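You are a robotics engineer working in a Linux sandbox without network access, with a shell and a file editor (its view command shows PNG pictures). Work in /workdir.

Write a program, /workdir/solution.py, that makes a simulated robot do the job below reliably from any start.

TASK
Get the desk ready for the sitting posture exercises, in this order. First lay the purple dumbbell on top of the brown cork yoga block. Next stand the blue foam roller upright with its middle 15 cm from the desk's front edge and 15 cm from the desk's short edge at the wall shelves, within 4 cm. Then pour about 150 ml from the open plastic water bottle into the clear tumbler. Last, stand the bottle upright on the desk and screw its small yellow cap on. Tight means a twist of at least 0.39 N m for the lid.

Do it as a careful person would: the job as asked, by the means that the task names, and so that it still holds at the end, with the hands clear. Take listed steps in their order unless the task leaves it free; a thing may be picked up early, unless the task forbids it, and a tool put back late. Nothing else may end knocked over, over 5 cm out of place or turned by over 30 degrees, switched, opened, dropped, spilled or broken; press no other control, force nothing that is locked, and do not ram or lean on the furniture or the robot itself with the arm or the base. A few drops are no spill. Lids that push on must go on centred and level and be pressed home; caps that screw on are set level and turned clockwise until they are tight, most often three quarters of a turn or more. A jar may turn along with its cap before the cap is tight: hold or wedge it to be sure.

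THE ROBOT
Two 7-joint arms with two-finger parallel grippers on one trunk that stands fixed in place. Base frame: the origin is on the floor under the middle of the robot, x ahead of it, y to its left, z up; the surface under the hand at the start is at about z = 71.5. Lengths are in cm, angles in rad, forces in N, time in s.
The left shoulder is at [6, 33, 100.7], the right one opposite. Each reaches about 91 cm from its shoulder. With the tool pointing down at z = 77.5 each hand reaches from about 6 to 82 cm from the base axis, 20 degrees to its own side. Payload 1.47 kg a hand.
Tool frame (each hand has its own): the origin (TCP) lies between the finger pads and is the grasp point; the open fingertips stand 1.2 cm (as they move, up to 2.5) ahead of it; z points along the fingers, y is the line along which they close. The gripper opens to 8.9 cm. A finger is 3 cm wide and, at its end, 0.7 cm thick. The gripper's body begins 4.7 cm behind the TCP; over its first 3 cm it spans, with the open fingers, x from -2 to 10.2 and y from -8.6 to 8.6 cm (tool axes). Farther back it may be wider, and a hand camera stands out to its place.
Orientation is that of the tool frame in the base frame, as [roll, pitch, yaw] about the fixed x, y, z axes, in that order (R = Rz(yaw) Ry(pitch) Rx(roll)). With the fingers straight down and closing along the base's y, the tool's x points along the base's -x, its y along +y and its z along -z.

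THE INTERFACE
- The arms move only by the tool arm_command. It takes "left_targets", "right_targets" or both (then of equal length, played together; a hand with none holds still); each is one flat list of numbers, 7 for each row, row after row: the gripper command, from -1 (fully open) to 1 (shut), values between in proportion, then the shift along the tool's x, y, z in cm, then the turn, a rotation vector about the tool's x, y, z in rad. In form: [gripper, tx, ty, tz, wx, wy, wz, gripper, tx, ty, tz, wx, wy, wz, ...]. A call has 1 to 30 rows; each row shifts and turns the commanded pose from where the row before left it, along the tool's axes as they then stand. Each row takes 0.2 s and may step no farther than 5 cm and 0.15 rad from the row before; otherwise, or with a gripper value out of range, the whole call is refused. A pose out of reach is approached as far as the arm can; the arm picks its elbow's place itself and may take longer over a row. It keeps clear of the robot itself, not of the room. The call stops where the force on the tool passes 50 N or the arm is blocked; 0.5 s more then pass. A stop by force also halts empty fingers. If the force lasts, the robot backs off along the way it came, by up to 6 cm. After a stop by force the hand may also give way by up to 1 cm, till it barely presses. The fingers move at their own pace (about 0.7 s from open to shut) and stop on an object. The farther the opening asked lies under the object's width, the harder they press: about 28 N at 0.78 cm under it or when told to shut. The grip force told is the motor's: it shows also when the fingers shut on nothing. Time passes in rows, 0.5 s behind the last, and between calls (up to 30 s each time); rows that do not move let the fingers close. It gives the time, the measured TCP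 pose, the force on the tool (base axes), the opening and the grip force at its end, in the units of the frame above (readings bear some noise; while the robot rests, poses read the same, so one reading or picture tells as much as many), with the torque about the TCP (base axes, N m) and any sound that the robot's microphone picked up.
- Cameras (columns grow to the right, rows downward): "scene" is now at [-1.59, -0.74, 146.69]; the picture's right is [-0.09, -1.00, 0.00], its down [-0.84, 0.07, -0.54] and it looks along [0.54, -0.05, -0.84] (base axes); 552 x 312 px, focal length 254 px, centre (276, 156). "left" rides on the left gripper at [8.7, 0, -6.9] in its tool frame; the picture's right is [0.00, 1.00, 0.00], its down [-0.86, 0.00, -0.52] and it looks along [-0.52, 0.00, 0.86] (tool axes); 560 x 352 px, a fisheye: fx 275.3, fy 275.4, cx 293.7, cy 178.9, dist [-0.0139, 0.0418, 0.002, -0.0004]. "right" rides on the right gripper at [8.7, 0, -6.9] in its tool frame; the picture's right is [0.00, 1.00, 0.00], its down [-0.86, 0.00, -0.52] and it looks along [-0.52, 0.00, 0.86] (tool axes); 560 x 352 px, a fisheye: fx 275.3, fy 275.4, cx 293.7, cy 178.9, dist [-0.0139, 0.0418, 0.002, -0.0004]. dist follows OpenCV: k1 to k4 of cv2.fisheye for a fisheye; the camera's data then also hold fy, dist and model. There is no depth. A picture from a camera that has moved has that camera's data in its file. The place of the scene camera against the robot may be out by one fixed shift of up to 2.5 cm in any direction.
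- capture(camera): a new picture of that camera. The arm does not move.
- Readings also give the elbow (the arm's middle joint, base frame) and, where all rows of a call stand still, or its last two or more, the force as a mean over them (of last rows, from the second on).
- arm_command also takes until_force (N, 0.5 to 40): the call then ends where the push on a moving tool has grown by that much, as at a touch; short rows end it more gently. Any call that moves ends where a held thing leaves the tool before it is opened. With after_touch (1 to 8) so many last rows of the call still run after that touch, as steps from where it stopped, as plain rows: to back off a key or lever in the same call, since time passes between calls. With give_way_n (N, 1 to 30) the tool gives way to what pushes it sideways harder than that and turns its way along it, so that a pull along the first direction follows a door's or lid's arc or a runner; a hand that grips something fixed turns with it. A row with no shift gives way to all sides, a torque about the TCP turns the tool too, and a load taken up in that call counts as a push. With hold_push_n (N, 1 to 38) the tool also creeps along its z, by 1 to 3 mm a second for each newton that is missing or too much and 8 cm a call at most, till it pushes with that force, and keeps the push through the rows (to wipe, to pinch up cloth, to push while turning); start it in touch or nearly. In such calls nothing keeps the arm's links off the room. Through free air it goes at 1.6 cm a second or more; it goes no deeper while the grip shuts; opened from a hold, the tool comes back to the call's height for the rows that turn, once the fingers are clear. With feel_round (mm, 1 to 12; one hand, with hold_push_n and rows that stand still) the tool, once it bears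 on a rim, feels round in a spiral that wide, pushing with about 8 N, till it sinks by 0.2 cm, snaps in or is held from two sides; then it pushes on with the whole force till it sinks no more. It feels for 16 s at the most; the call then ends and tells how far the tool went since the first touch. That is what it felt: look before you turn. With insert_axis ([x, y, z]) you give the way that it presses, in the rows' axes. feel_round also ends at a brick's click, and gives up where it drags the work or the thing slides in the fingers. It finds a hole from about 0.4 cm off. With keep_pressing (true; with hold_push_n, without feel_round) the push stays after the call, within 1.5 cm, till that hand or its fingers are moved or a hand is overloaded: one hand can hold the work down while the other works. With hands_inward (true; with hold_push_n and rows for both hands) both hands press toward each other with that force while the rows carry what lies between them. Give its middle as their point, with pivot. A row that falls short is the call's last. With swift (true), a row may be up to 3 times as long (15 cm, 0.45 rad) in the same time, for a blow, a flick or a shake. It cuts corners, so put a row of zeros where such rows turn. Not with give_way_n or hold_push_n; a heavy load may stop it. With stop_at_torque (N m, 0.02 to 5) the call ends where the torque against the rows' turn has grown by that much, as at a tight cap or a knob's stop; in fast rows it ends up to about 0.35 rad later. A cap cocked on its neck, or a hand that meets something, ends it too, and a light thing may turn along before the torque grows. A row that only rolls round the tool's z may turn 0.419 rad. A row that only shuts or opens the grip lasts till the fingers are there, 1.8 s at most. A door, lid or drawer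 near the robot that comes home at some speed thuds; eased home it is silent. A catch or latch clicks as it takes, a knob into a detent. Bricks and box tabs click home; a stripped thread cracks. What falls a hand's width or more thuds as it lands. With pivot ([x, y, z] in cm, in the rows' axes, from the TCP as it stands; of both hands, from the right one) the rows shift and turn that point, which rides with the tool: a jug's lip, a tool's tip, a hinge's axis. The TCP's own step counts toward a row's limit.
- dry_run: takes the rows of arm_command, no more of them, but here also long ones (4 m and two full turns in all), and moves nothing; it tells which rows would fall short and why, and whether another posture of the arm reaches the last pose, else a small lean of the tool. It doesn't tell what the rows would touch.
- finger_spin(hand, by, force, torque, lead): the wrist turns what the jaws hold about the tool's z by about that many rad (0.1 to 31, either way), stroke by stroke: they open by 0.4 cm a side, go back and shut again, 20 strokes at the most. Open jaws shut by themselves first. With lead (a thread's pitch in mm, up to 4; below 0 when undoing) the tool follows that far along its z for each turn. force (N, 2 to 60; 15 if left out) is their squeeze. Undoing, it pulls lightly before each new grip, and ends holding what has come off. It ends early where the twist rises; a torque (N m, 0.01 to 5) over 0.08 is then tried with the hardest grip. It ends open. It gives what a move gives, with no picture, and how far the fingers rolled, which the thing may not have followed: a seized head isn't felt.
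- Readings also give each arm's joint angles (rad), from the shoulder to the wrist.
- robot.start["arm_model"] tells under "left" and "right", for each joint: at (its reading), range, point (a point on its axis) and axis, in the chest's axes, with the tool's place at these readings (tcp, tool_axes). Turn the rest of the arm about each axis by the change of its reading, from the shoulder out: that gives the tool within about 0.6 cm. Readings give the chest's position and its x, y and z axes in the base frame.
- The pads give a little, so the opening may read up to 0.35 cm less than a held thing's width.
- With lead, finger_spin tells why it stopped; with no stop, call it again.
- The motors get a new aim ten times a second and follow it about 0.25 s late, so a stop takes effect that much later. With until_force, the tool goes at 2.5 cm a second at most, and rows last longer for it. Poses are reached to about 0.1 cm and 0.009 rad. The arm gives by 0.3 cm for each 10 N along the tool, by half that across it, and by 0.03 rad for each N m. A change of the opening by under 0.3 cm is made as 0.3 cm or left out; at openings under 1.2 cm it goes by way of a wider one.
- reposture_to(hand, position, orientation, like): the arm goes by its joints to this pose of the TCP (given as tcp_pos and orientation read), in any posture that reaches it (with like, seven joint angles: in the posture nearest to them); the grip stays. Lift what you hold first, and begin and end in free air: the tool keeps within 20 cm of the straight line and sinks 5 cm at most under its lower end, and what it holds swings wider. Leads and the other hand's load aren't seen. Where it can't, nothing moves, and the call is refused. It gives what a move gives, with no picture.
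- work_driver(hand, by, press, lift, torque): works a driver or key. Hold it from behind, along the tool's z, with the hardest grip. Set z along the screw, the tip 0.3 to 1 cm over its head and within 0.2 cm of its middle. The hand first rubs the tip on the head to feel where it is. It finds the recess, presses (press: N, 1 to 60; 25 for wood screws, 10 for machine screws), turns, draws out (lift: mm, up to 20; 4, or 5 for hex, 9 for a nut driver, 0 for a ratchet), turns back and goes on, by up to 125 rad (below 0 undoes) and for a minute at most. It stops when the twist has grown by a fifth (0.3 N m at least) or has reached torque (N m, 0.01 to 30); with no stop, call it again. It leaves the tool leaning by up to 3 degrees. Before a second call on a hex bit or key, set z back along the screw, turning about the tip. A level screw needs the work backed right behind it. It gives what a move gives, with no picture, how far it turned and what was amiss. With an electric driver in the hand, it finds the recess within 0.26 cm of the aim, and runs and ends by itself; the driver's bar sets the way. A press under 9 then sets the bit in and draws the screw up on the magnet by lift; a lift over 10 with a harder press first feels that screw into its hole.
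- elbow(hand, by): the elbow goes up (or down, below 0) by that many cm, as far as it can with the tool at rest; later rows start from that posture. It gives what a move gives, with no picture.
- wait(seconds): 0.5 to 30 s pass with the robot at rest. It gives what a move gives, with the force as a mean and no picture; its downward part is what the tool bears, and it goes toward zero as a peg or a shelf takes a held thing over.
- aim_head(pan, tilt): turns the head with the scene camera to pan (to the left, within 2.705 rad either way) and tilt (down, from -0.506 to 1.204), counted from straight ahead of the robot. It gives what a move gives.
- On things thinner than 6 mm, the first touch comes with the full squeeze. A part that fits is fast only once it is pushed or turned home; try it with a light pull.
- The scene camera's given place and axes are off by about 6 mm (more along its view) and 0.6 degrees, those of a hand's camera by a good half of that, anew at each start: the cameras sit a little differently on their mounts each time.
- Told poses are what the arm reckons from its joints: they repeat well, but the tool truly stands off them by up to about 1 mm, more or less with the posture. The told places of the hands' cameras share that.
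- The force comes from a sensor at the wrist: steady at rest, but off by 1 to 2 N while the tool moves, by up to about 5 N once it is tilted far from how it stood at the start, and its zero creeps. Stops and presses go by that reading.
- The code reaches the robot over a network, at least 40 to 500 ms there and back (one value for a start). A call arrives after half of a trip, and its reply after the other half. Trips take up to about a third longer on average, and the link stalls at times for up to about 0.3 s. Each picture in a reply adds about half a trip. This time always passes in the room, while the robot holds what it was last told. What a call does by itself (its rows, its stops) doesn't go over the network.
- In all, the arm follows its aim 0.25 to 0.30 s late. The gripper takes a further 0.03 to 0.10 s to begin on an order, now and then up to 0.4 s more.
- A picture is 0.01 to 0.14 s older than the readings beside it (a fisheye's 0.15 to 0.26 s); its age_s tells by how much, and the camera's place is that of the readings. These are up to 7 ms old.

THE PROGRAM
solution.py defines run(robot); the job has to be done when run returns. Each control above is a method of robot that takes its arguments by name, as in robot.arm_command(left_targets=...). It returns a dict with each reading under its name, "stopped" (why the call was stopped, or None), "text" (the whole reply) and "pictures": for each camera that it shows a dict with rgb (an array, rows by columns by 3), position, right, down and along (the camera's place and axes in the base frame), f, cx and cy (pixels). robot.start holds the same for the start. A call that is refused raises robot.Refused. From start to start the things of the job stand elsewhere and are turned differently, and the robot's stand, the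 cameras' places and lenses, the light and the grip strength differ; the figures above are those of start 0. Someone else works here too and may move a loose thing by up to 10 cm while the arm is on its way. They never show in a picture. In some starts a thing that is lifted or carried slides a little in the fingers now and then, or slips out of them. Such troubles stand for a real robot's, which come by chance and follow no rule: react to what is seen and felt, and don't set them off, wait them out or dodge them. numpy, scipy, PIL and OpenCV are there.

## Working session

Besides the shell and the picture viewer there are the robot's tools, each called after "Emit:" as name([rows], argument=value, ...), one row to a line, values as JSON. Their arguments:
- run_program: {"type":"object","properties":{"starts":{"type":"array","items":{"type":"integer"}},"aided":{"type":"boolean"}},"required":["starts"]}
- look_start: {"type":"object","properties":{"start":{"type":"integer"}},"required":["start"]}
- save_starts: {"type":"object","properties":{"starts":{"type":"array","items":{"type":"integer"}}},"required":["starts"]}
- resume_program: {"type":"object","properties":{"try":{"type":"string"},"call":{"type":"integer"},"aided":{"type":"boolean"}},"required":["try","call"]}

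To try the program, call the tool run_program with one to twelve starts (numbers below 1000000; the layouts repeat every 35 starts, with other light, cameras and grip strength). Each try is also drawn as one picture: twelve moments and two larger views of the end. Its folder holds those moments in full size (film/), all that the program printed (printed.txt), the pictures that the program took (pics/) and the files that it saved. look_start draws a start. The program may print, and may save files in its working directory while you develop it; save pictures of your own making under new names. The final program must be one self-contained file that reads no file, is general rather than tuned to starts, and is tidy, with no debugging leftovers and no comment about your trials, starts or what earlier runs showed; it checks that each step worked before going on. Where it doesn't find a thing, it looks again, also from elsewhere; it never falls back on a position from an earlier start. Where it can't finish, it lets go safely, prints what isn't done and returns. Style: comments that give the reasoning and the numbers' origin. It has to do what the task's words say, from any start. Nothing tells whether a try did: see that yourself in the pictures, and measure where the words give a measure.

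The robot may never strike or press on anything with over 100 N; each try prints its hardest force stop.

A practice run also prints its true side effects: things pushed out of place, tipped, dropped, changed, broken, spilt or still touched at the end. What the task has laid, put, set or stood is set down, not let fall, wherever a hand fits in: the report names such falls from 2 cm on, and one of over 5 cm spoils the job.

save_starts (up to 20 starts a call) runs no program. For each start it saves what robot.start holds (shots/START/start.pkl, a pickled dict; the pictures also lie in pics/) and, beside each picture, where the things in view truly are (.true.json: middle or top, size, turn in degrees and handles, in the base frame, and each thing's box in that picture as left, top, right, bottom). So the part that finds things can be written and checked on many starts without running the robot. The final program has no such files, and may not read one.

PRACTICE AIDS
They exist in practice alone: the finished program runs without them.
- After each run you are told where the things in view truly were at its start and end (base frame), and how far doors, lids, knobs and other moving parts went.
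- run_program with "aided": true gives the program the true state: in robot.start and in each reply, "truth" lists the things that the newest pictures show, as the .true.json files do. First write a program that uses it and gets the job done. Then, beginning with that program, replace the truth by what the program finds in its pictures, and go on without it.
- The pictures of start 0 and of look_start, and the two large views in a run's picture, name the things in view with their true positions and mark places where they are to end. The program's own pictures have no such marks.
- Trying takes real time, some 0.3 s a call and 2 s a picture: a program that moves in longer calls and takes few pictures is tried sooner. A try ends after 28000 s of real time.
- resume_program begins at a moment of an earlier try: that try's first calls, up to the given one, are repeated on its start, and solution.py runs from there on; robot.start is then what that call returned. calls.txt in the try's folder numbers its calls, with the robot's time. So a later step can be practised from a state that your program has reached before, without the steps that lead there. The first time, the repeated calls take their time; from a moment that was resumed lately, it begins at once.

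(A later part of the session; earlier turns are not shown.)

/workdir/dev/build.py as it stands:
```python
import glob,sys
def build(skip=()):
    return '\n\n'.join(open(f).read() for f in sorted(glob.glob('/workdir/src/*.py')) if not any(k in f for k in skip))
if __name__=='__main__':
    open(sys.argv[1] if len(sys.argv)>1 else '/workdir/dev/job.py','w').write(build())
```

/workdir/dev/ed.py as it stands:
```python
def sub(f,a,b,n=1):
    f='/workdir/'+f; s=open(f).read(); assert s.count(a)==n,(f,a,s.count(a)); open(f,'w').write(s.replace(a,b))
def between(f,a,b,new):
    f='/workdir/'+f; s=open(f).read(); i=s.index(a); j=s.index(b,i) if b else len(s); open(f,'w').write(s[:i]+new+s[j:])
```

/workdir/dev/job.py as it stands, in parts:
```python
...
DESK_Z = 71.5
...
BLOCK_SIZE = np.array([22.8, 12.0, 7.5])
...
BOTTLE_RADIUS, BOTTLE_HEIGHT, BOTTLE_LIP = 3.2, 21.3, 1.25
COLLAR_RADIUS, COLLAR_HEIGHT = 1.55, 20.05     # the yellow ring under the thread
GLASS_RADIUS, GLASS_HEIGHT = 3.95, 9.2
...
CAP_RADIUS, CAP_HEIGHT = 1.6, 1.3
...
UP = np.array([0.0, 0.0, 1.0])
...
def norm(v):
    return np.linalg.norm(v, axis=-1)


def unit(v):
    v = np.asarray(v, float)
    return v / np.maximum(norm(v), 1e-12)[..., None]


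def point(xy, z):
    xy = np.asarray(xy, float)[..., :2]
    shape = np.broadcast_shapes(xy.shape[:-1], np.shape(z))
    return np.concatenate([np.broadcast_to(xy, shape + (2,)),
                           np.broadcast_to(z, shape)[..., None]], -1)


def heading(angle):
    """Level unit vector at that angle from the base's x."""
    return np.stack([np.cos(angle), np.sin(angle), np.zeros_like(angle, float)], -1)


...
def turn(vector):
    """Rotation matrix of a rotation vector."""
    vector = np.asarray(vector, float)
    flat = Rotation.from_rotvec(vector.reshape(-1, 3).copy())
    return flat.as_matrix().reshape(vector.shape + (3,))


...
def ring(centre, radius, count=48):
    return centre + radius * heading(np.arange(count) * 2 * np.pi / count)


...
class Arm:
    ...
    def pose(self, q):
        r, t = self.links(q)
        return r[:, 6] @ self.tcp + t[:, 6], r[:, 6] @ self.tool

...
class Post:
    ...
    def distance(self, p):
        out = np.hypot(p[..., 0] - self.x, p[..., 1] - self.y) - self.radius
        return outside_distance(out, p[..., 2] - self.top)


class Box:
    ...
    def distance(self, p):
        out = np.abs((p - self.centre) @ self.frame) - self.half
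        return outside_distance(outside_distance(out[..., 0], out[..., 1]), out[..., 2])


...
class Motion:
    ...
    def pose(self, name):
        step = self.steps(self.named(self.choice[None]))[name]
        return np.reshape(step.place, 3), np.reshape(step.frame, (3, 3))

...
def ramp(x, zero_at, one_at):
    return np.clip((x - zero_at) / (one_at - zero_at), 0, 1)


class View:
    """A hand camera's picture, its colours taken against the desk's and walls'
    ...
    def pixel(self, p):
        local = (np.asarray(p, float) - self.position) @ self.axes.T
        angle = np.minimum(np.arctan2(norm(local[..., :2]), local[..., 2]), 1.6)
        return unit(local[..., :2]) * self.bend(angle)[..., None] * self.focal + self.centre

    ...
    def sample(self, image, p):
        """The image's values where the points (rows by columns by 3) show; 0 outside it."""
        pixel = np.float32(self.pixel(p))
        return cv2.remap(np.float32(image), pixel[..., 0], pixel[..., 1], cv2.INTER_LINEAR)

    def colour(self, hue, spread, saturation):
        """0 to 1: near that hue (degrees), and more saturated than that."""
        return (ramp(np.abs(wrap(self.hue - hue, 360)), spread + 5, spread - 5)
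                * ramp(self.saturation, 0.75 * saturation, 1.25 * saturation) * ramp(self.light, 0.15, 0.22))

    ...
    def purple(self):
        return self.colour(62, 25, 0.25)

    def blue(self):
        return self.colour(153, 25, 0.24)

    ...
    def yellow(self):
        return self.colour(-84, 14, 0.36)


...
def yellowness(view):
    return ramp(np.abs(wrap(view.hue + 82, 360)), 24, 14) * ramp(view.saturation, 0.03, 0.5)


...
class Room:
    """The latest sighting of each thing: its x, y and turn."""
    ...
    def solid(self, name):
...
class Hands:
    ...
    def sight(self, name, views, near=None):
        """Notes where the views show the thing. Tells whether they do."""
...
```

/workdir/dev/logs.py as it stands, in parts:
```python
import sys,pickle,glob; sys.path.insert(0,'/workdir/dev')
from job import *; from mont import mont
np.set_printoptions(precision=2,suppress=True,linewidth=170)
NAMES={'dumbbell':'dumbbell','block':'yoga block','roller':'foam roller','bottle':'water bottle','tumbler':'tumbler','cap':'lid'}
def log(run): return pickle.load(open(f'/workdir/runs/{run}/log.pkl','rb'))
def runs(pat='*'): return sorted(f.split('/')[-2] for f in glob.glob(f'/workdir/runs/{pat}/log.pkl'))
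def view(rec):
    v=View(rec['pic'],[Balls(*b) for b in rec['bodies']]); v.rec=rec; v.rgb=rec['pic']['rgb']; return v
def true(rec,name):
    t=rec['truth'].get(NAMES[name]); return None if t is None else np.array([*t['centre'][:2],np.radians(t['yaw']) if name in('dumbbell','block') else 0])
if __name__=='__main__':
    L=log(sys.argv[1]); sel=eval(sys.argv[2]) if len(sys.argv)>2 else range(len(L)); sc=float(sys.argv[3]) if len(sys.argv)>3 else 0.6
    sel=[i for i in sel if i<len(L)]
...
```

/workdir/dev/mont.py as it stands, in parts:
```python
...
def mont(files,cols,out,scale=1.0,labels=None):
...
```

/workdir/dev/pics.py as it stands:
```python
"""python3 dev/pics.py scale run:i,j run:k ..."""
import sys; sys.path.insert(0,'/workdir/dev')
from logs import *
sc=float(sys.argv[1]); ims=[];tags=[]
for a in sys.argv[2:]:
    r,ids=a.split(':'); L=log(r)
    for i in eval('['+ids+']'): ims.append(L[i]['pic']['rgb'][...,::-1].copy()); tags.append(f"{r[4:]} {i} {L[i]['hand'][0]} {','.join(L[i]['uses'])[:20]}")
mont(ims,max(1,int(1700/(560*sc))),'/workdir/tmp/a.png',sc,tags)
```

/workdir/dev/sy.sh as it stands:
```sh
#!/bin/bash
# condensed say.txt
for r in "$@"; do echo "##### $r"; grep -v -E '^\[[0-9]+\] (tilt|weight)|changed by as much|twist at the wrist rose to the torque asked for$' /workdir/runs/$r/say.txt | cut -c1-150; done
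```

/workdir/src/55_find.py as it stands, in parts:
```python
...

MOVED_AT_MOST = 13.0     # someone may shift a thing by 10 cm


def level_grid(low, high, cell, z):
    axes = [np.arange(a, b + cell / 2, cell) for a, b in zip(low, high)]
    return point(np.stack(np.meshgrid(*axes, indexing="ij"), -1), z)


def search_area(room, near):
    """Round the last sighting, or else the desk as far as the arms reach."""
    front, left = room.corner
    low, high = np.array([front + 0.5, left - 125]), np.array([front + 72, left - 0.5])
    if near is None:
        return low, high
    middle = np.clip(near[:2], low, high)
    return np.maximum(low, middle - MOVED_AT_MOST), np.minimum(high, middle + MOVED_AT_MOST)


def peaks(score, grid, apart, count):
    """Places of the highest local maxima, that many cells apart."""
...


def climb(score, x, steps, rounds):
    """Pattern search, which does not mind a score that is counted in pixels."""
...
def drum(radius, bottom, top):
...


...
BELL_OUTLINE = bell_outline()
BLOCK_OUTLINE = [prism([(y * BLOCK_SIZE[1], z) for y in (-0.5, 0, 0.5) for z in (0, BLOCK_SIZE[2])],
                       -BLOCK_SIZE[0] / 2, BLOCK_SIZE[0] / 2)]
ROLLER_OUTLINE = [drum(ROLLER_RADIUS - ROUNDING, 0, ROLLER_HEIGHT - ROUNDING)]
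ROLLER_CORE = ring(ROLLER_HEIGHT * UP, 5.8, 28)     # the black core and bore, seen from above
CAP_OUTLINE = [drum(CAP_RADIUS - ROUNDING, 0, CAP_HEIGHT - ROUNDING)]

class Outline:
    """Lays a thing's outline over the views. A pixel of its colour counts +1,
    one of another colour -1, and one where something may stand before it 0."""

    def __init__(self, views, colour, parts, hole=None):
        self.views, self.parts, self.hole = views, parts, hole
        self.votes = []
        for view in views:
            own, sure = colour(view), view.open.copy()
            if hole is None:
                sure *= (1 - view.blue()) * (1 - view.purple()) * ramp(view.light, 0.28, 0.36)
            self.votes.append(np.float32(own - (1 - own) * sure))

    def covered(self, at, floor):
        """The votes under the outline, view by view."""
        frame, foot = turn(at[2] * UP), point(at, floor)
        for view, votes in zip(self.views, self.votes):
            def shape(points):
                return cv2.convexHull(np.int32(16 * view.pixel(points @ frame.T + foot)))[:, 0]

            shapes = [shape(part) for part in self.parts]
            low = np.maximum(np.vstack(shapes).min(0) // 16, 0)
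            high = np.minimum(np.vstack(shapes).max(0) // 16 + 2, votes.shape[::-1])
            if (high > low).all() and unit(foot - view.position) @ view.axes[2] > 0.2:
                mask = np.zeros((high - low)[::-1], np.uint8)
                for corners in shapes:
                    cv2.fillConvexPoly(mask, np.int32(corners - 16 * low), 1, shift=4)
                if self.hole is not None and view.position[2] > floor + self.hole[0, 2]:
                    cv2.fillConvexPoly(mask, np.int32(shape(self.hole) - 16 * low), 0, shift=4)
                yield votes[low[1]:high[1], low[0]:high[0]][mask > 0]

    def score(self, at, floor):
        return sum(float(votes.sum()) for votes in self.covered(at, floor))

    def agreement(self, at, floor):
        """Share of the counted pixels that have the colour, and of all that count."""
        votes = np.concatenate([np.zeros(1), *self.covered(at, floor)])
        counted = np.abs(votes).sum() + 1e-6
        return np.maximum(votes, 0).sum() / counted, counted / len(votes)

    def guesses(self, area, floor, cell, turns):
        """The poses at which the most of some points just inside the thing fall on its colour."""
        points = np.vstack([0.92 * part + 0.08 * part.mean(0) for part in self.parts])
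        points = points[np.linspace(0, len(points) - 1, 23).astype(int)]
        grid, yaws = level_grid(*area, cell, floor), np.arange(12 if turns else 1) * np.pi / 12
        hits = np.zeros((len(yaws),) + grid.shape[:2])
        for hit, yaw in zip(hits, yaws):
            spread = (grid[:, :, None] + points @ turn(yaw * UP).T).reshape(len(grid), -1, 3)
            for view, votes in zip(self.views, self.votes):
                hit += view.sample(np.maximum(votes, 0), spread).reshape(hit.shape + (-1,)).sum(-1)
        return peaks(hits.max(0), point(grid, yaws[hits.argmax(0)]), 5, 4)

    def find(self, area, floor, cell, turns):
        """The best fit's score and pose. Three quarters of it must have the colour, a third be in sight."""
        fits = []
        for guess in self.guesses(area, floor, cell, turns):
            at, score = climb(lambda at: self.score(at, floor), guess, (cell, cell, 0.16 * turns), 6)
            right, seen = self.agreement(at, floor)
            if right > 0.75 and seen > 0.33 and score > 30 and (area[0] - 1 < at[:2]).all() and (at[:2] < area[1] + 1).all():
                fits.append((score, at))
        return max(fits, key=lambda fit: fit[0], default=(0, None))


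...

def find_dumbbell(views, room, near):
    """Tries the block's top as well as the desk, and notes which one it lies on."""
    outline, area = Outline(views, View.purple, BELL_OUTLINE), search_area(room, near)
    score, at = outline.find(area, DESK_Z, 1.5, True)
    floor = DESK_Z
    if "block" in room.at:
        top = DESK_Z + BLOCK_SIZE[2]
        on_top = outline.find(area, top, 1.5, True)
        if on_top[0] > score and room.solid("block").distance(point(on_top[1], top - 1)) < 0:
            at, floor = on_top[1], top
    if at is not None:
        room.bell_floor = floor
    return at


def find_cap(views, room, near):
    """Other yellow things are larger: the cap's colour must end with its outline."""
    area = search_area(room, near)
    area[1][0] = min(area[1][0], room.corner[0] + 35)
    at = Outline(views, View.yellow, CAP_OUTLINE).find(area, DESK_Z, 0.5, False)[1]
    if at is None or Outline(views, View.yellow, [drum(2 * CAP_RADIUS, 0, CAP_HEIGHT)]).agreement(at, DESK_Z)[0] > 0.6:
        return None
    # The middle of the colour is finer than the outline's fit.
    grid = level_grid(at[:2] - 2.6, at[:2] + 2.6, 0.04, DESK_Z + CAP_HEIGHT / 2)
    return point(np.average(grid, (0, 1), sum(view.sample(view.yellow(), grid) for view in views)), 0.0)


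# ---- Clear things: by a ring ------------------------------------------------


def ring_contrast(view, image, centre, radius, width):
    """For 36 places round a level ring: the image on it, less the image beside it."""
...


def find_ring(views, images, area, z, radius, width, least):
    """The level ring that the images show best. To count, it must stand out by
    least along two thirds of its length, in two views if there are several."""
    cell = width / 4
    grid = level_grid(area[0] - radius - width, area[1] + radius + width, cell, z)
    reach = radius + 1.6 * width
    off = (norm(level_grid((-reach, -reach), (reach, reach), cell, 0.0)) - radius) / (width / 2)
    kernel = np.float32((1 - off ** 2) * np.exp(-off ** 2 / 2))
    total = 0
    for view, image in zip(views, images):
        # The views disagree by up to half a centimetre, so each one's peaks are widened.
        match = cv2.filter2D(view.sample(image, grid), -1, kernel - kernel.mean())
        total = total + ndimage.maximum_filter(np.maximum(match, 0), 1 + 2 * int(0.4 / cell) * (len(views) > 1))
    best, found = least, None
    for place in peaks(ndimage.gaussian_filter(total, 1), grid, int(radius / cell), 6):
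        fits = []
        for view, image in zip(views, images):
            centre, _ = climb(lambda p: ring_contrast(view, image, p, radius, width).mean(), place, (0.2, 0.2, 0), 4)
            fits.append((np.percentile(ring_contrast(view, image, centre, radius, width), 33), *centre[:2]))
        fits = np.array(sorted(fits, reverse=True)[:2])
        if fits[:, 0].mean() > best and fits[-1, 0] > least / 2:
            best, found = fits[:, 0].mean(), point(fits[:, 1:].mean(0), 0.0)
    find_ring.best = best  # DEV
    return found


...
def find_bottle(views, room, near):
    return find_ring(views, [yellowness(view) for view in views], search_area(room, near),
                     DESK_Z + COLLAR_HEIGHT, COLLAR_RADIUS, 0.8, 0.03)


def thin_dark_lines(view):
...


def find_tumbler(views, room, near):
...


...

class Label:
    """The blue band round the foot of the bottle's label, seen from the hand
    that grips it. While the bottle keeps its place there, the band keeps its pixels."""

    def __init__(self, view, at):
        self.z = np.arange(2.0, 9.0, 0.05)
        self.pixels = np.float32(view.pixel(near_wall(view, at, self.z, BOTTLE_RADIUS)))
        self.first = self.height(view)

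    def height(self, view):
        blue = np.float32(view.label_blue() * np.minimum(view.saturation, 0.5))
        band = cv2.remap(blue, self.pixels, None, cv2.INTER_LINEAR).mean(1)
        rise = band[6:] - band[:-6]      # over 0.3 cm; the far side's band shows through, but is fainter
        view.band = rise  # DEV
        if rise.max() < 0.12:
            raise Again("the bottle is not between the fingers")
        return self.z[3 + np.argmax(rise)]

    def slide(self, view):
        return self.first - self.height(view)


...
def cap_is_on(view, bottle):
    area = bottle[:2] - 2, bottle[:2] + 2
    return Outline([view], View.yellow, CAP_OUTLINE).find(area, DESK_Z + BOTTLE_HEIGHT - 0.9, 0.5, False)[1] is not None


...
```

```bash
cd /workdir; cat > tmp/e.py <<'E'
import sys; sys.path.insert(0,'/workdir/dev')
from ed import *
F='src/55_find.py'
sub(F,'''MOVED_AT_MOST = 13.0     # someone may shift a thing by 10 cm
''','''MOVED_AT_MOST = 13.0     # someone may shift a thing by 10 cm
SEEN_WITHIN = 2.0        # how far two sightings of a thing at rest may differ
''')
sub(F,'def search_area(room, near):','def search_area(room, near, reach=MOVED_AT_MOST):')
sub(F,'np.maximum(low, middle - MOVED_AT_MOST), np.minimum(high, middle + MOVED_AT_MOST)','np.maximum(low, middle - reach), np.minimum(high, middle + reach)')
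between(F,'class Outline:','def find_dumbbell','''class Outline:
    """Lays a thing's outline over the views. A pixel of its colour counts +1,
    one of another colour -1, and one where something may stand before it 0."""

    def __init__(self, views, colour, parts, floor=DESK_Z, hole=None):
        self.parts, self.floor, self.hole = parts, floor, hole
        self.votes = {}
        for view in views:
            own, sure = colour(view), view.open.copy()
            if hole is None:
                sure *= (1 - view.blue()) * (1 - view.purple()) * ramp(view.light, 0.28, 0.36)
            self.votes[view] = np.float32(own - (1 - own) * sure)

    def covered(self, view, at):
        """That view's votes under the outline."""
        frame, foot, votes = turn(at[2] * UP), point(at, self.floor), self.votes[view]

        def shape(points):
            return cv2.convexHull(np.int32(16 * view.pixel(points @ frame.T + foot)))[:, 0]

        shapes = [shape(part) for part in self.parts]
        low = np.maximum(np.vstack(shapes).min(0) // 16, 0)
        high = np.minimum(np.vstack(shapes).max(0) // 16 + 2, votes.shape[::-1])
        if (high <= low).any() or unit(foot - view.position) @ view.axes[2] < 0.2:
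            return np.zeros(0)
        mask = np.zeros((high - low)[::-1], np.uint8)
        for corners in shapes:
            cv2.fillConvexPoly(mask, np.int32(corners - 16 * low), 1, shift=4)
        if self.hole is not None and view.position[2] > self.floor + self.hole[0, 2]:
            cv2.fillConvexPoly(mask, np.int32(shape(self.hole) - 16 * low), 0, shift=4)
        return votes[low[1]:high[1], low[0]:high[0]][mask > 0]

    def score(self, at):
        return sum(float(self.covered(view, at).sum()) for view in self.votes)

    def agreement(self, at):
        """Share of the counted pixels that have the colour, and of all that count.
        The views disagree by up to a centimetre, so each is judged at its own best place."""
        places = at + level_grid((-0.5, -0.5), (0.5, 0.5), 0.5, 0.0).reshape(-1, 3)
        votes = np.concatenate([max((self.covered(view, place) for place in places), key=np.sum) for view in self.votes])
        counted = np.abs(votes).sum() + 1e-6
        return np.maximum(votes, 0).sum() / counted, counted / (len(votes) + 1)

    def guesses(self, area, cell, turns):
        """The poses at which the most of some points just inside the thing fall on its colour."""
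        points = np.vstack([0.92 * part + 0.08 * part.mean(0) for part in self.parts])
        points = points[np.linspace(0, len(points) - 1, 23).astype(int)]
        grid, yaws = level_grid(*area, cell, self.floor), np.arange(12 if turns else 1) * np.pi / 12
        hits = np.zeros((len(yaws),) + grid.shape[:2])
        for hit, yaw in zip(hits, yaws):
            spread = (grid[:, :, None] + points @ turn(yaw * UP).T).reshape(len(grid), -1, 3)
            for view, votes in self.votes.items():
                hit += view.sample(np.maximum(votes, 0), spread).reshape(hit.shape + (-1,)).sum(-1)
        return peaks(hits.max(0), point(grid, yaws[hits.argmax(0)]), 5, 4)

    def find(self, area, near, cell, turns):
        """The best fit's score and pose. Three quarters of it must have the colour, a third be in sight."""
        fits = []
        for guess in self.guesses(area, cell, turns) + ([] if near is None else [near]):
            at, score = climb(self.score, guess, (cell, cell, 0.16 * turns), 6)
            right, seen = self.agreement(at)
            inside = (area[0] - 1 < at[:2]).all() and (at[:2] < area[1] + 1).all()
            if right > 0.75 and seen > 0.33 and score > 30 and inside:
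                fits.append((score, at))
        return max(fits, key=lambda fit: fit[0], default=(0, None))


def find_roller(views, room, near):
    return Outline(views, View.blue, ROLLER_OUTLINE, hole=ROLLER_CORE).find(search_area(room, near), near, 1.5, False)[1]


def find_block(views, room, near):
    return Outline(views, View.cork, BLOCK_OUTLINE).find(search_area(room, near), near, 1.5, True)[1]


''')
between(F,'def find_dumbbell','# ---- Clear things','''def find_dumbbell(views, room, near):
    """Tries the block's top as well as the desk, and notes which one it lies on."""
    def fit(floor):
        return Outline(views, View.purple, BELL_OUTLINE, floor).find(search_area(room, near), near, 1.5, True)

    floor, (score, at) = DESK_Z, fit(DESK_Z)
    if "block" in room.at:
        top = DESK_Z + BLOCK_SIZE[2]
        on_top = fit(top)
        if on_top[0] > score and room.solid("block").distance(point(on_top[1], top - 1)) < 0:
            at, floor = on_top[1], top
    if at is not None:
        room.bell_floor = floor
    return at


def find_cap(views, room, near):
    """Other yellow things are larger: the cap's colour must end with its outline."""
    area = search_area(room, near)
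    area[1][0] = min(area[1][0], room.corner[0] + 35)
    at = Outline(views, View.yellow, CAP_OUTLINE).find(area, near, 0.5, False)[1]
    if at is None or Outline(views, View.yellow, [drum(2 * CAP_RADIUS, 0, CAP_HEIGHT)]).agreement(at)[0] > 0.6:
        return None
    # The middle of the colour is finer than the outline's fit.
    grid = level_grid(at[:2] - 2.6, at[:2] + 2.6, 0.04, DESK_Z + CAP_HEIGHT / 2)
    return point(np.average(grid, (0, 1), sum(view.sample(view.yellow(), grid) for view in views)), 0.0)


''')
sub(F,'''    area = bottle[:2] - 2, bottle[:2] + 2
    return Outline([view], View.yellow, CAP_OUTLINE).find(area, DESK_Z + BOTTLE_HEIGHT - 0.9, 0.5, False)[1] is not None''',
'''    outline = Outline([view], View.yellow, CAP_OUTLINE, DESK_Z + BOTTLE_HEIGHT - 0.9)
    return outline.find((bottle[:2] - SEEN_WITHIN, bottle[:2] + SEEN_WITHIN), bottle, 0.5, False)[1] is not None''')
sub(F,'''def find_ring(views, images, area, z, radius, width, least):
    """The level ring that the images show best. To count, it must stand out by
    least along two thirds of its length, in two views if there are several."""
    cell = width / 4
''','''def find_ring(views, images, room, near, z, radius, width, least):
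    """The level ring that the images show best; it must stand out by least
    along two thirds of its length. One view cannot tell it from a larger ring
    farther off, and only confirms a known place: a search takes two."""
    if near is None and len(views) < 2:
        return None
    area, cell = search_area(room, near, SEEN_WITHIN), width / 4
''')
sub(F,'''        if fits[:, 0].mean() > best and fits[-1, 0] > least / 2:
            best, found = fits[:, 0].mean(), point(fits[:, 1:].mean(0), 0.0)
''','''        centre = fits[:, 1:].mean(0)
        inside = (area[0] - 0.5 < centre).all() and (centre < area[1] + 0.5).all()
        if fits[:, 0].mean() > best and fits[-1, 0] > least / 2 and inside:
            best, found = fits[:, 0].mean(), point(centre, 0.0)
''')
sub(F,'''for view in views], search_area(room, near),
''','''for view in views], room, near,
''',2)
sub(F,'''class Label:''','''class Rim:
    """The tumbler's rim in the pictures of a camera at rest. Glare and what is
    behind it hide parts of it, so each picture is held against the first."""

    def __init__(self, view, at):
        self.centre = point(at, DESK_Z + GLASS_HEIGHT)
        self.first = self.contrast(view)

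    def contrast(self, view):
        return np.maximum(ring_contrast(view, thin_dark_lines(view), self.centre, GLASS_RADIUS - 0.1, 0.7), 0)

    def remains(self, view):
        """The share that still shows, of what the robot does not hide."""
        shown = view.sample(view.open, ring(self.centre, GLASS_RADIUS, 36)[None])[0] + 0.01
        return np.sum(shown * np.minimum(self.contrast(view), self.first)) / np.sum(shown * self.first)


class Label:''')
E
python3 tmp/e.py && python3 dev/build.py && cd dev && cat > t11.py <<'E'
from logs import *
for run in runs('02[45]*')+runs('018*'):
    L=log(run); rim=None; out=[];fake=[]; lastpos=None
    for rec in L:
        if rec['tag']=='pour' and 'tumbler' in rec['uses'] and len(rec['uses'])<4:
            v=view(rec); at=rec['at']['tumbler']
            if lastpos is None or norm(v.position-lastpos)>0.5:
                room=Room(); room.corner=rec['corner']; a=find_tumbler([v],room,at)
                if out: print(run,'min %.2f'%min(out),np.array(out)[::3],'fake max %.2f'%max(fake),np.percentile(fake,[50,90]))
                out=[];fake=[]
                if a is None: print(run,rec['i'],'none'); a=true(rec,'tumbler')
                rim=Rim(v,a); lastpos=v.position; continue
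            out.append(rim.remains(v)); c=rim.centre
            for k in range(8):
                for d in(2,5,9): rim.centre=c+d*heading(k*np.pi/4); fake.append(rim.remains(v))
            rim.centre=c
    if out: print(run,'min %.2f'%min(out),np.array(out)[::3],'fake max %.2f'%max(fake),np.percentile(fake,[50,90]))
E
python3 t11.py; time python3 pt.py '025*' all
```

```text
025_start1 15 none
025_start1 min 0.76 [0.98 0.98 0.98 0.98 0.85 0.77 0.78 0.77 0.78 0.88] fake max 0.16 [0.04 0.1 ]
025_start10 15 none
025_start10 min 0.63 [0.87 0.64 0.8  0.86] fake max 0.48 [0.11 0.25]
025_start10 min 0.90 [0.94 0.93 0.96 0.94 0.95 0.94 0.96 0.97 0.95] fake max 0.19 [0.04 0.12]
025_start11 min 0.79 [0.9  0.91 0.92 0.89 0.85 0.85 0.79 0.81 0.81] fake max 0.30 [0.03 0.09]
025_start2 min 0.85 [0.92 0.94 0.92 0.9  0.91 0.86 0.87 0.87 0.92] fake max 0.22 [0.04 0.1 ]
025_start6 min 0.72 [0.87 0.86 0.87 0.74 0.76] fake max 0.17 [0.04 0.11]
025_start6 min 0.75 [0.89 0.91 0.91 0.9  0.81 0.84] fake max 0.27 [0.05 0.14]
025_start9 min 0.86 [0.99 0.96 0.94 0.88 0.9  0.89 0.89 0.88 0.86 0.89 0.89] fake max 0.26 [0.03 0.09]
018_start0 min 0.93 [0.98 0.98 0.97 0.99 0.98 0.96 0.97 0.93 0.97 0.96] fake max 0.19 [0.04 0.11]
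018_start31 min 0.66 [0.97 0.97 0.98 0.97 0.93 0.75 0.71 0.68 0.68 0.69 0.71] fake max 0.27 [0.05 0.12]
018_start7 min 0.90 [0.9  0.95 0.95 0.94 0.94 0.93 0.91 0.93 0.91 0.92 0.91] fake max 0.21 [0.05 0.12]
('block', 'lay_du l') 28 none 12 med 1.12 max 2.19 yaw 3.8 q  t 0.2
       025_start1 8 None None
       025_start10 8 None None
       025_start2 8 None None
       025_start2 22 [ 0.81 -1.32 -2.7 ] None
       025_start2 28 None None
       025_start5 8 None None
       025_start5 21 None None
       025_start5 26 None None
       025_start5 32 None None
       025_start5 43 None None
       025_start5 54 None None
       025_start5 59 [-1.63  0.82 -1.98] None
       025_start5 60 None None
       025_start6 8 [-0.99  1.95 -1.15] None
       025_start9 8 None None
('block', 'lay_du r') 28 none 9 med 1.18 max 2.42 yaw 17.5 q  t 0.1
       025_start11 10 [0.64 1.5  0.18] None
       025_start2 11 None None
       025_start2 12 [1.31 2.04 0.18] None
       025_start2 20 None None
       025_start2 21 None None
       025_start4 14 [-0.67  1.37  2.  ] None
       025_start5 11 None None
       025_start5 12 None None
       025_start5 24 None None
       025_start5 25 [ 0.95 -0.36 17.5 ] None
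       025_start5 35 None None
       025_start5 46 None None
       025_start5 57 None None
       025_start9 9 [-0.16  1.55 -1.39] None
('block', 'pour l') 16 none 13 med 0.75 max 0.79 yaw 4.3 q  t 0.1
       025_start1 18 None None
       025_start1 19 None None
       025_start10 45 None None
       025_start4 25 None None
       025_start4 26 None None
       025_start4 33 None None
       025_start4 34 None None
       025_start4 41 None None
       025_start4 42 None None
       025_start4 49 None None
       025_start4 50 None None
       025_start4 59 None None
       025_start4 60 None None
('block', 'pour r') 16 none 1 med 1.53 max 2.33 yaw 13.2 q  t 0.1
       025_start1 16 [ 2.15  0.82 -2.01] None
       025_start1 17 [1.5  1.76 3.72] None
       025_start10 42 None None
       025_start4 24 [-0.42  1.47 -2.87] None
       025_start4 32 [ 0.05  1.8  -6.02] None
       025_start4 39 [-1.66  0.38  4.76] None
       025_start4 40 [-0.33  1.47 -5.16] None
       025_start4 47 [-1.12  0.63  8.59] None
       025_start4 48 [ 0.14  1.52 -3.16] None
       025_start4 58 [  0.17   2.02 -13.21] None
       025_start6 46 [ 1.03  2.09 -0.86] None
('block', 'survey') 8 none 0 med 0.94 max 1.30 yaw 5.8 q  t 0.8
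('bottle', 'lay_du l') 16 none 0 med 0.27 max 0.80 yaw 0.0 q [0.1  0.12 0.18] t 0.0
('bottle', 'lay_du r') 16 none 3 med 0.24 max 0.43 yaw 0.0 q [0.07 0.09 0.14] t 0.0
       025_start5 25 None 0.03
       025_start5 36 None 0.03
       025_start5 47 None 0.03
('bottle', 'pour l') 37 none 14 med 0.28 max 0.64 yaw 0.0 q [0.11 0.13 0.38] t 0.0
       025_start10 44 None 0.03
       025_start10 45 None 0.03
       025_start4 25 None 0.03
       025_start4 26 None 0.03
       025_start4 33 None 0.03
       025_start4 34 None 0.03
       025_start4 41 None 0.03
       025_start4 42 None 0.03
       025_start4 49 None 0.03
       025_start4 50 None 0.03
       025_start4 59 None 0.03
       025_start4 60 None 0.03
       025_start6 47 None 0.03
       025_start6 48 None 0.03
('bottle', 'pour r') 29 none 14 med 0.49 max 0.60 yaw 0.0 q [0.04 0.06 0.2 ] t 0.0
       025_start10 42 None 0.03
       025_start10 43 None 0.03
       025_start4 23 None 0.03
       025_start4 24 None 0.03
       025_start4 31 None 0.03
       025_start4 32 None 0.03
       025_start4 39 None 0.03
       025_start4 40 None 0.03
       025_start4 47 None 0.03
       025_start4 48 None 0.03
       025_start4 57 None 0.03
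       025_start4 58 None 0.03
       025_start6 45 None 0.03
       025_start6 46 None 0.03
('bottle', 'screw_ l') 16 none 0 med 0.28 max 0.76 yaw 0.0 q [0.06 0.08 0.27] t 0.0
('bottle', 'screw_ r') 12 none 4 med 0.26 max 0.49 yaw 0.0 q [0.04 0.06 0.14] t 0.0
       025_start9 75 None 0.03
       025_start9 76 None 0.03
       025_start9 77 None 0.03
       025_start9 78 None 0.03
('bottle', 'survey') 8 none 0 med 0.28 max 0.68 yaw 0.0 q [0.13 0.15 0.21] t 0.3
('cap', 'lay_du l') 18 none 3 med 0.13 max 0.60 yaw 0.0 q  t 0.1
       025_start11 12 None None
       025_start4 5 None None
       025_start4 7 None None
('cap', 'lay_du r') 19 none 2 med 0.32 max 0.67 yaw 0.0 q  t 0.1
       025_start4 4 None None
       025_start4 6 None None
('cap', 'pour l') 16 none 0 med 0.56 max 0.83 yaw 0.0 q  t 0.0
('cap', 'pour r') 25 none 10 med 0.37 max 0.53 yaw 0.0 q  t 0.0
       025_start10 42 None None
       025_start10 43 None None
       025_start10 46 None None
       025_start4 24 None None
       025_start4 32 None None
       025_start4 40 None None
       025_start4 48 None None
       025_start4 51 None None
       025_start4 58 None None
       025_start6 45 None None
('cap', 'screw_ l') 3 none 0 med 0.21 max 0.21 yaw 0.0 q  t 0.0
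('cap', 'screw_ r') 15 none 0 med 0.27 max 0.71 yaw 0.0 q  t 0.0
('cap', 'survey') 8 none 0 med 0.25 max 0.46 yaw 0.0 q  t 0.4
('corner', 'survey') 8 none 0 med 0.52 max 0.70 yaw 0.0 q  t 0.1
('dumbbell', 'lay_du l') 80 none 4 med 0.26 max 1.73 yaw 7.3 q  t 0.3
       025_start5 14 None None
       025_start5 26 [ 1.22 -0.52 -2.7 ] None
       025_start5 27 [ 1.27 -1.18 -7.28] None
       025_start5 28 [ 0.81 -1.19 -5.59] None
       025_start5 38 None None
       025_start5 49 None None
       025_start5 60 None None
('dumbbell', 'lay_du r') 17 none 4 med 0.34 max 1.39 yaw 1.7 q  t 0.2
       025_start5 24 [ 1.37 -0.29  0.74] None
       025_start5 25 None None
       025_start5 36 None None
       025_start5 47 None None
       025_start5 58 None None
('dumbbell', 'pour l') 16 none 7 med 0.50 max 1.87 yaw 2.7 q  t 0.2
       025_start1 18 [ 1.54  1.07 -0.39] None
       025_start4 25 None None
       025_start4 26 None None
       025_start4 33 None None
       025_start4 34 None None
       025_start4 42 None None
       025_start4 50 None None
       025_start4 60 None None
('dumbbell', 'pour r') 16 none 0 med 1.10 max 13.70 yaw 4.3 q  t 0.2
       025_start1 16 [1.22 0.95 0.28] None
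       025_start1 17 [ 1.54  1.49 -0.29] None
       025_start10 43 [ 8.11 11.04 -3.13] None
       025_start4 24 [-0.33  0.95  0.16] None
       025_start4 32 [-0.52  1.13  2.25] None
       025_start4 40 [-0.47  1.03  1.59] None
       025_start4 48 [-0.42  1.17  1.02] None
       025_start4 58 [-0.28  1.03 -0.7 ] None
       025_start6 45 [ 7.73  9.81 -4.3 ] None
       025_start6 46 [ 0.33  1.37 -0.58] None
('dumbbell', 'survey') 8 none 0 med 0.24 max 0.56 yaw 1.4 q  t 2.3
('roller', 'lay_du l') 16 none 0 med 0.17 max 0.61 yaw 0.0 q  t 0.1
('roller', 'lay_du r') 16 none 1 med 0.84 max 1.34 yaw 0.0 q  t 0.1
       025_start11 10 [-0.11  1.14  0.  ] None
       025_start2 11 [0.48 0.9  0.  ] None
       025_start2 12 [0.46 1.26 0.  ] None
       025_start2 20 [0.51 0.93 0.  ] None
       025_start2 21 [0.46 1.07 0.  ] None
       025_start5 36 [-0.04  1.01  0.  ] None
       025_start5 57 None None
('roller', 'pour l') 16 none 0 med 0.41 max 0.73 yaw 0.0 q  t 0.1
('roller', 'pour r') 16 none 3 med 1.21 max 1.63 yaw 0.0 q  t 0.1
       025_start1 16 [0.47 1.   0.  ] None
       025_start1 17 [0.38 1.56 0.  ] None
       025_start10 42 None None
       025_start10 43 None None
       025_start4 24 [-0.66  1.37  0.  ] None
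       025_start4 32 [-0.59  1.42  0.  ] None
       025_start4 40 [-0.66  1.5   0.  ] None
       025_start4 48 [-0.66  1.5   0.  ] None
       025_start4 58 [-0.64  1.37  0.  ] None
       025_start6 45 [-0.13  1.2   0.  ] None
       025_start6 46 None None
('roller', 'stand_ l') 28 none 0 med 0.29 max 0.58 yaw 0.0 q  t 0.1
('roller', 'survey') 8 none 0 med 0.19 max 0.43 yaw 0.0 q  t 0.6
('tumbler', 'lay_du l') 16 none 3 med 0.49 max 1.04 yaw 0.0 q [0.04 0.05 0.14] t 0.0
       025_start11 12 None 0.03
       025_start2 14 [-0.03 -1.04  0.  ] 0.1376807540655136
       025_start5 27 None 0.03
       025_start5 38 [-0.18  1.02  0.  ] 0.03950389474630356
       025_start5 60 None 0.03
('tumbler', 'lay_du r') 16 none 0 med 0.30 max 0.52 yaw 0.0 q [0.43 0.6  0.74] t 0.0
('tumbler', 'pour l') 40 none 2 med 0.35 max 1.14 yaw 0.0 q [0.06 0.18 0.72] t 0.0
       025_start1 19 None 0.03
       025_start4 26 [-0.35  0.99  0.  ] 0.7662651538848877
       025_start4 34 [-0.35  1.08  0.  ] 0.7466647028923035
       025_start4 42 [-0.26  1.09  0.  ] 0.8015881180763245
       025_start4 50 [-0.24  1.08  0.  ] 0.7364403009414673
       025_start4 60 [-0.3   1.06  0.  ] 0.8083117008209229
       025_start6 77 None 0.03
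('tumbler', 'pour r') 186 none 21 med 0.26 max 0.64 yaw 0.0 q [0.06 0.28 0.84] t 0.0
       025_start1 15 None 0.03
       025_start10 15 None 0.03
       025_start10 22 None 0.03
       025_start10 24 None 0.03
       025_start10 26 None 0.03
       025_start10 28 None 0.03
       025_start10 30 None 0.03
       025_start10 32 None 0.03
       025_start10 34 None 0.03
       025_start10 36 None 0.03
       025_start10 37 None 0.03
       025_start10 38 None 0.03
       025_start10 39 None 0.03
       025_start10 40 None 0.03
       025_start6 37 None 0.03
       025_start6 38 None 0.03
       025_start6 39 None 0.03
       025_start6 40 None 0.03
       025_start6 41 None 0.03
       025_start6 42 None 0.03
       025_start6 43 None 0.03
('tumbler', 'survey') 8 none 0 med 0.35 max 0.43 yaw 0.0 q [0.6  0.72 0.88] t 0.4
real	0m45.623s
user	1m22.915s
sys	0m1.410s
```

```bash
cd /workdir; python3 dev/pics.py 1.0 025_start9:74,75,76,77,78,79; dev/sy.sh 025_start9 | tail -22
```

```text
[251] slid -0.05 39
[315] WEIGHED 158 -2.796 0.17
[315] adapt StandBottle None [ 2.29 18.96  0.43  0.03 -6.69]
[318] slid -0.5 62
[328] lowered to 0.09
[335] == screw_cap_on
[351] prepared HoldBottle left cost 3.1 gap 1.9 [-1.17  0.47]
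[369] took bottle width 6.08 unloaded -0.22 label 6.2 0.26
[387] took cap width 3.12 unloaded -0.08
[392] WRONG bottle [75] [ 3.24 -3.7   0.  ]
[394] MOVED bottle [ 50.04 -23.5    0.  ] [ 46.8 -19.8   0. ]
[397] WRONG bottle [77] [ 5.81 -6.87  0.  ]
[402] lowered to -0.87
[404] MOVED bottle [ 52.61 -26.67   0.  ] [ 46.8 -19.8   0. ]
[410] lowered to -0.02
[410] seat lip z 0.63
[412] seat above z 1.24 cap-bottle [ 0.14  0.14 -0.  ] z 94.1 in hand [-0.07  0.03  1.9 ] tilts 0 0
[415] lowered to 0.65
[415] seat lowered z 0.63 cap-bottle [ 0.14  0.14 -0.  ] z 93.4 in hand [-0.07 -0.02  1.99] tilts 0 0
   [420] arm_command stopped in row 3 (right hand): it sank and bears again, or is held from two sides; the com
[420] seat felt z 0.00 cap-bottle [0. 0. 0.] z 92.8 in hand [-0.11  0.    1.96] tilts 0 0
PRINT The job is done.
```

View /workdir/tmp/a.png

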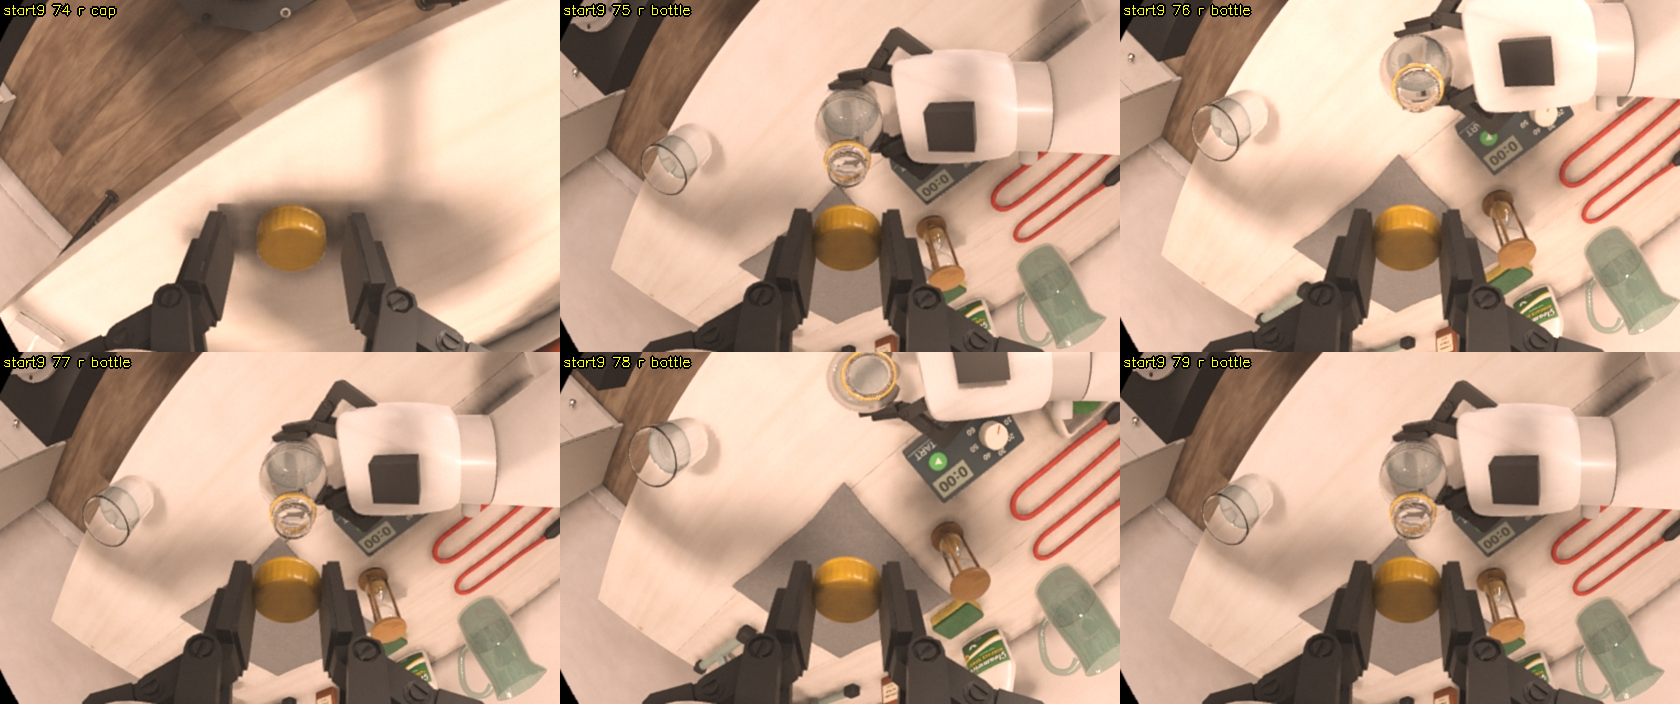

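```bash
cd /workdir/dev; cat > t12.py <<'E'
from logs import *
ims=[];tags=[]
for run in runs('025*')+runs('018*'):
    for rec in log(run):
        if rec['tag']=='screw_cap_on' and 'bottle' in rec['uses'] and any(g.name=='cap' for g in rec['held'].values()):
            v=view(rec); tr=true(rec,'bottle'); z=DESK_Z+COLLAR_HEIGHT
            d=unit((v.position-point(tr,z))*(1,1,0)); a,b=np.meshgrid(np.arange(-3.5,3.5,0.04),np.arange(-3.5,3.5,0.04))
            g=point(tr,z)+a[...,None]*np.cross(UP,d)-b[...,None]*d*-1
            y=yellowness(v); c,_=climb(lambda p: ring_contrast(v,y,p,COLLAR_RADIUS,0.8).mean(),point(tr,z),(0.2,0.2,0),4); rc=ring_contrast(v,y,c,COLLAR_RADIUS,0.8)
            print(run,rec['i'],'e',(c-point(tr,z))[:2],'mean %.2f'%rc.mean(),np.percentile(rc,[10,20,33,50]))
            ims.append(np.vstack([np.uint8(np.dstack([v.sample(v.rgb[...,k],g) for k in(2,1,0)])),np.uint8(255*np.dstack([v.sample(y,g)]*3))])); tags.append(f"{run[9:]} {rec['i']}")
mont(ims,9,'/workdir/tmp/a.png',1,tags)
E
python3 t12.py
```

```text
025_start1 82 e [0.  0.4] mean 0.57 [0.06 0.18 0.33 0.62]
025_start10 99 e [-0.18  0.02] mean 0.50 [0.03 0.1  0.16 0.58]
025_start11 73 e [ 0.3  -0.15] mean 0.47 [0.01 0.04 0.14 0.51]
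025_start2 86 e [0.02 0.  ] mean 0.47 [0.01 0.03 0.1  0.52]
025_start6 90 e [0.2  0.15] mean 0.38 [0.01 0.02 0.07 0.17]
025_start9 75 e [-0.25 -0.05] mean 0.40 [0.   0.   0.01 0.36]
025_start9 76 e [-0.18 -0.05] mean 0.48 [-0.   -0.    0.16  0.62]
025_start9 77 e [-0.25 -0.08] mean 0.40 [0.   0.   0.02 0.36]
025_start9 78 e [-0.25  0.03] mean 0.51 [0.   0.44 0.51 0.57]
025_start9 79 e [-0.25  0.  ] mean 0.42 [0.   0.01 0.04 0.39]
018_start0 82 e [0.  0.1] mean 0.53 [0.05 0.09 0.22 0.56]
018_start0 83 e [0.  0.1] mean 0.48 [0.05 0.07 0.18 0.48]
018_start31 82 e [0.35 0.  ] mean 0.49 [0.02 0.08 0.21 0.57]
018_start7 83 e [-0.12  0.32] mean 0.37 [0.   0.01 0.04 0.25]
```

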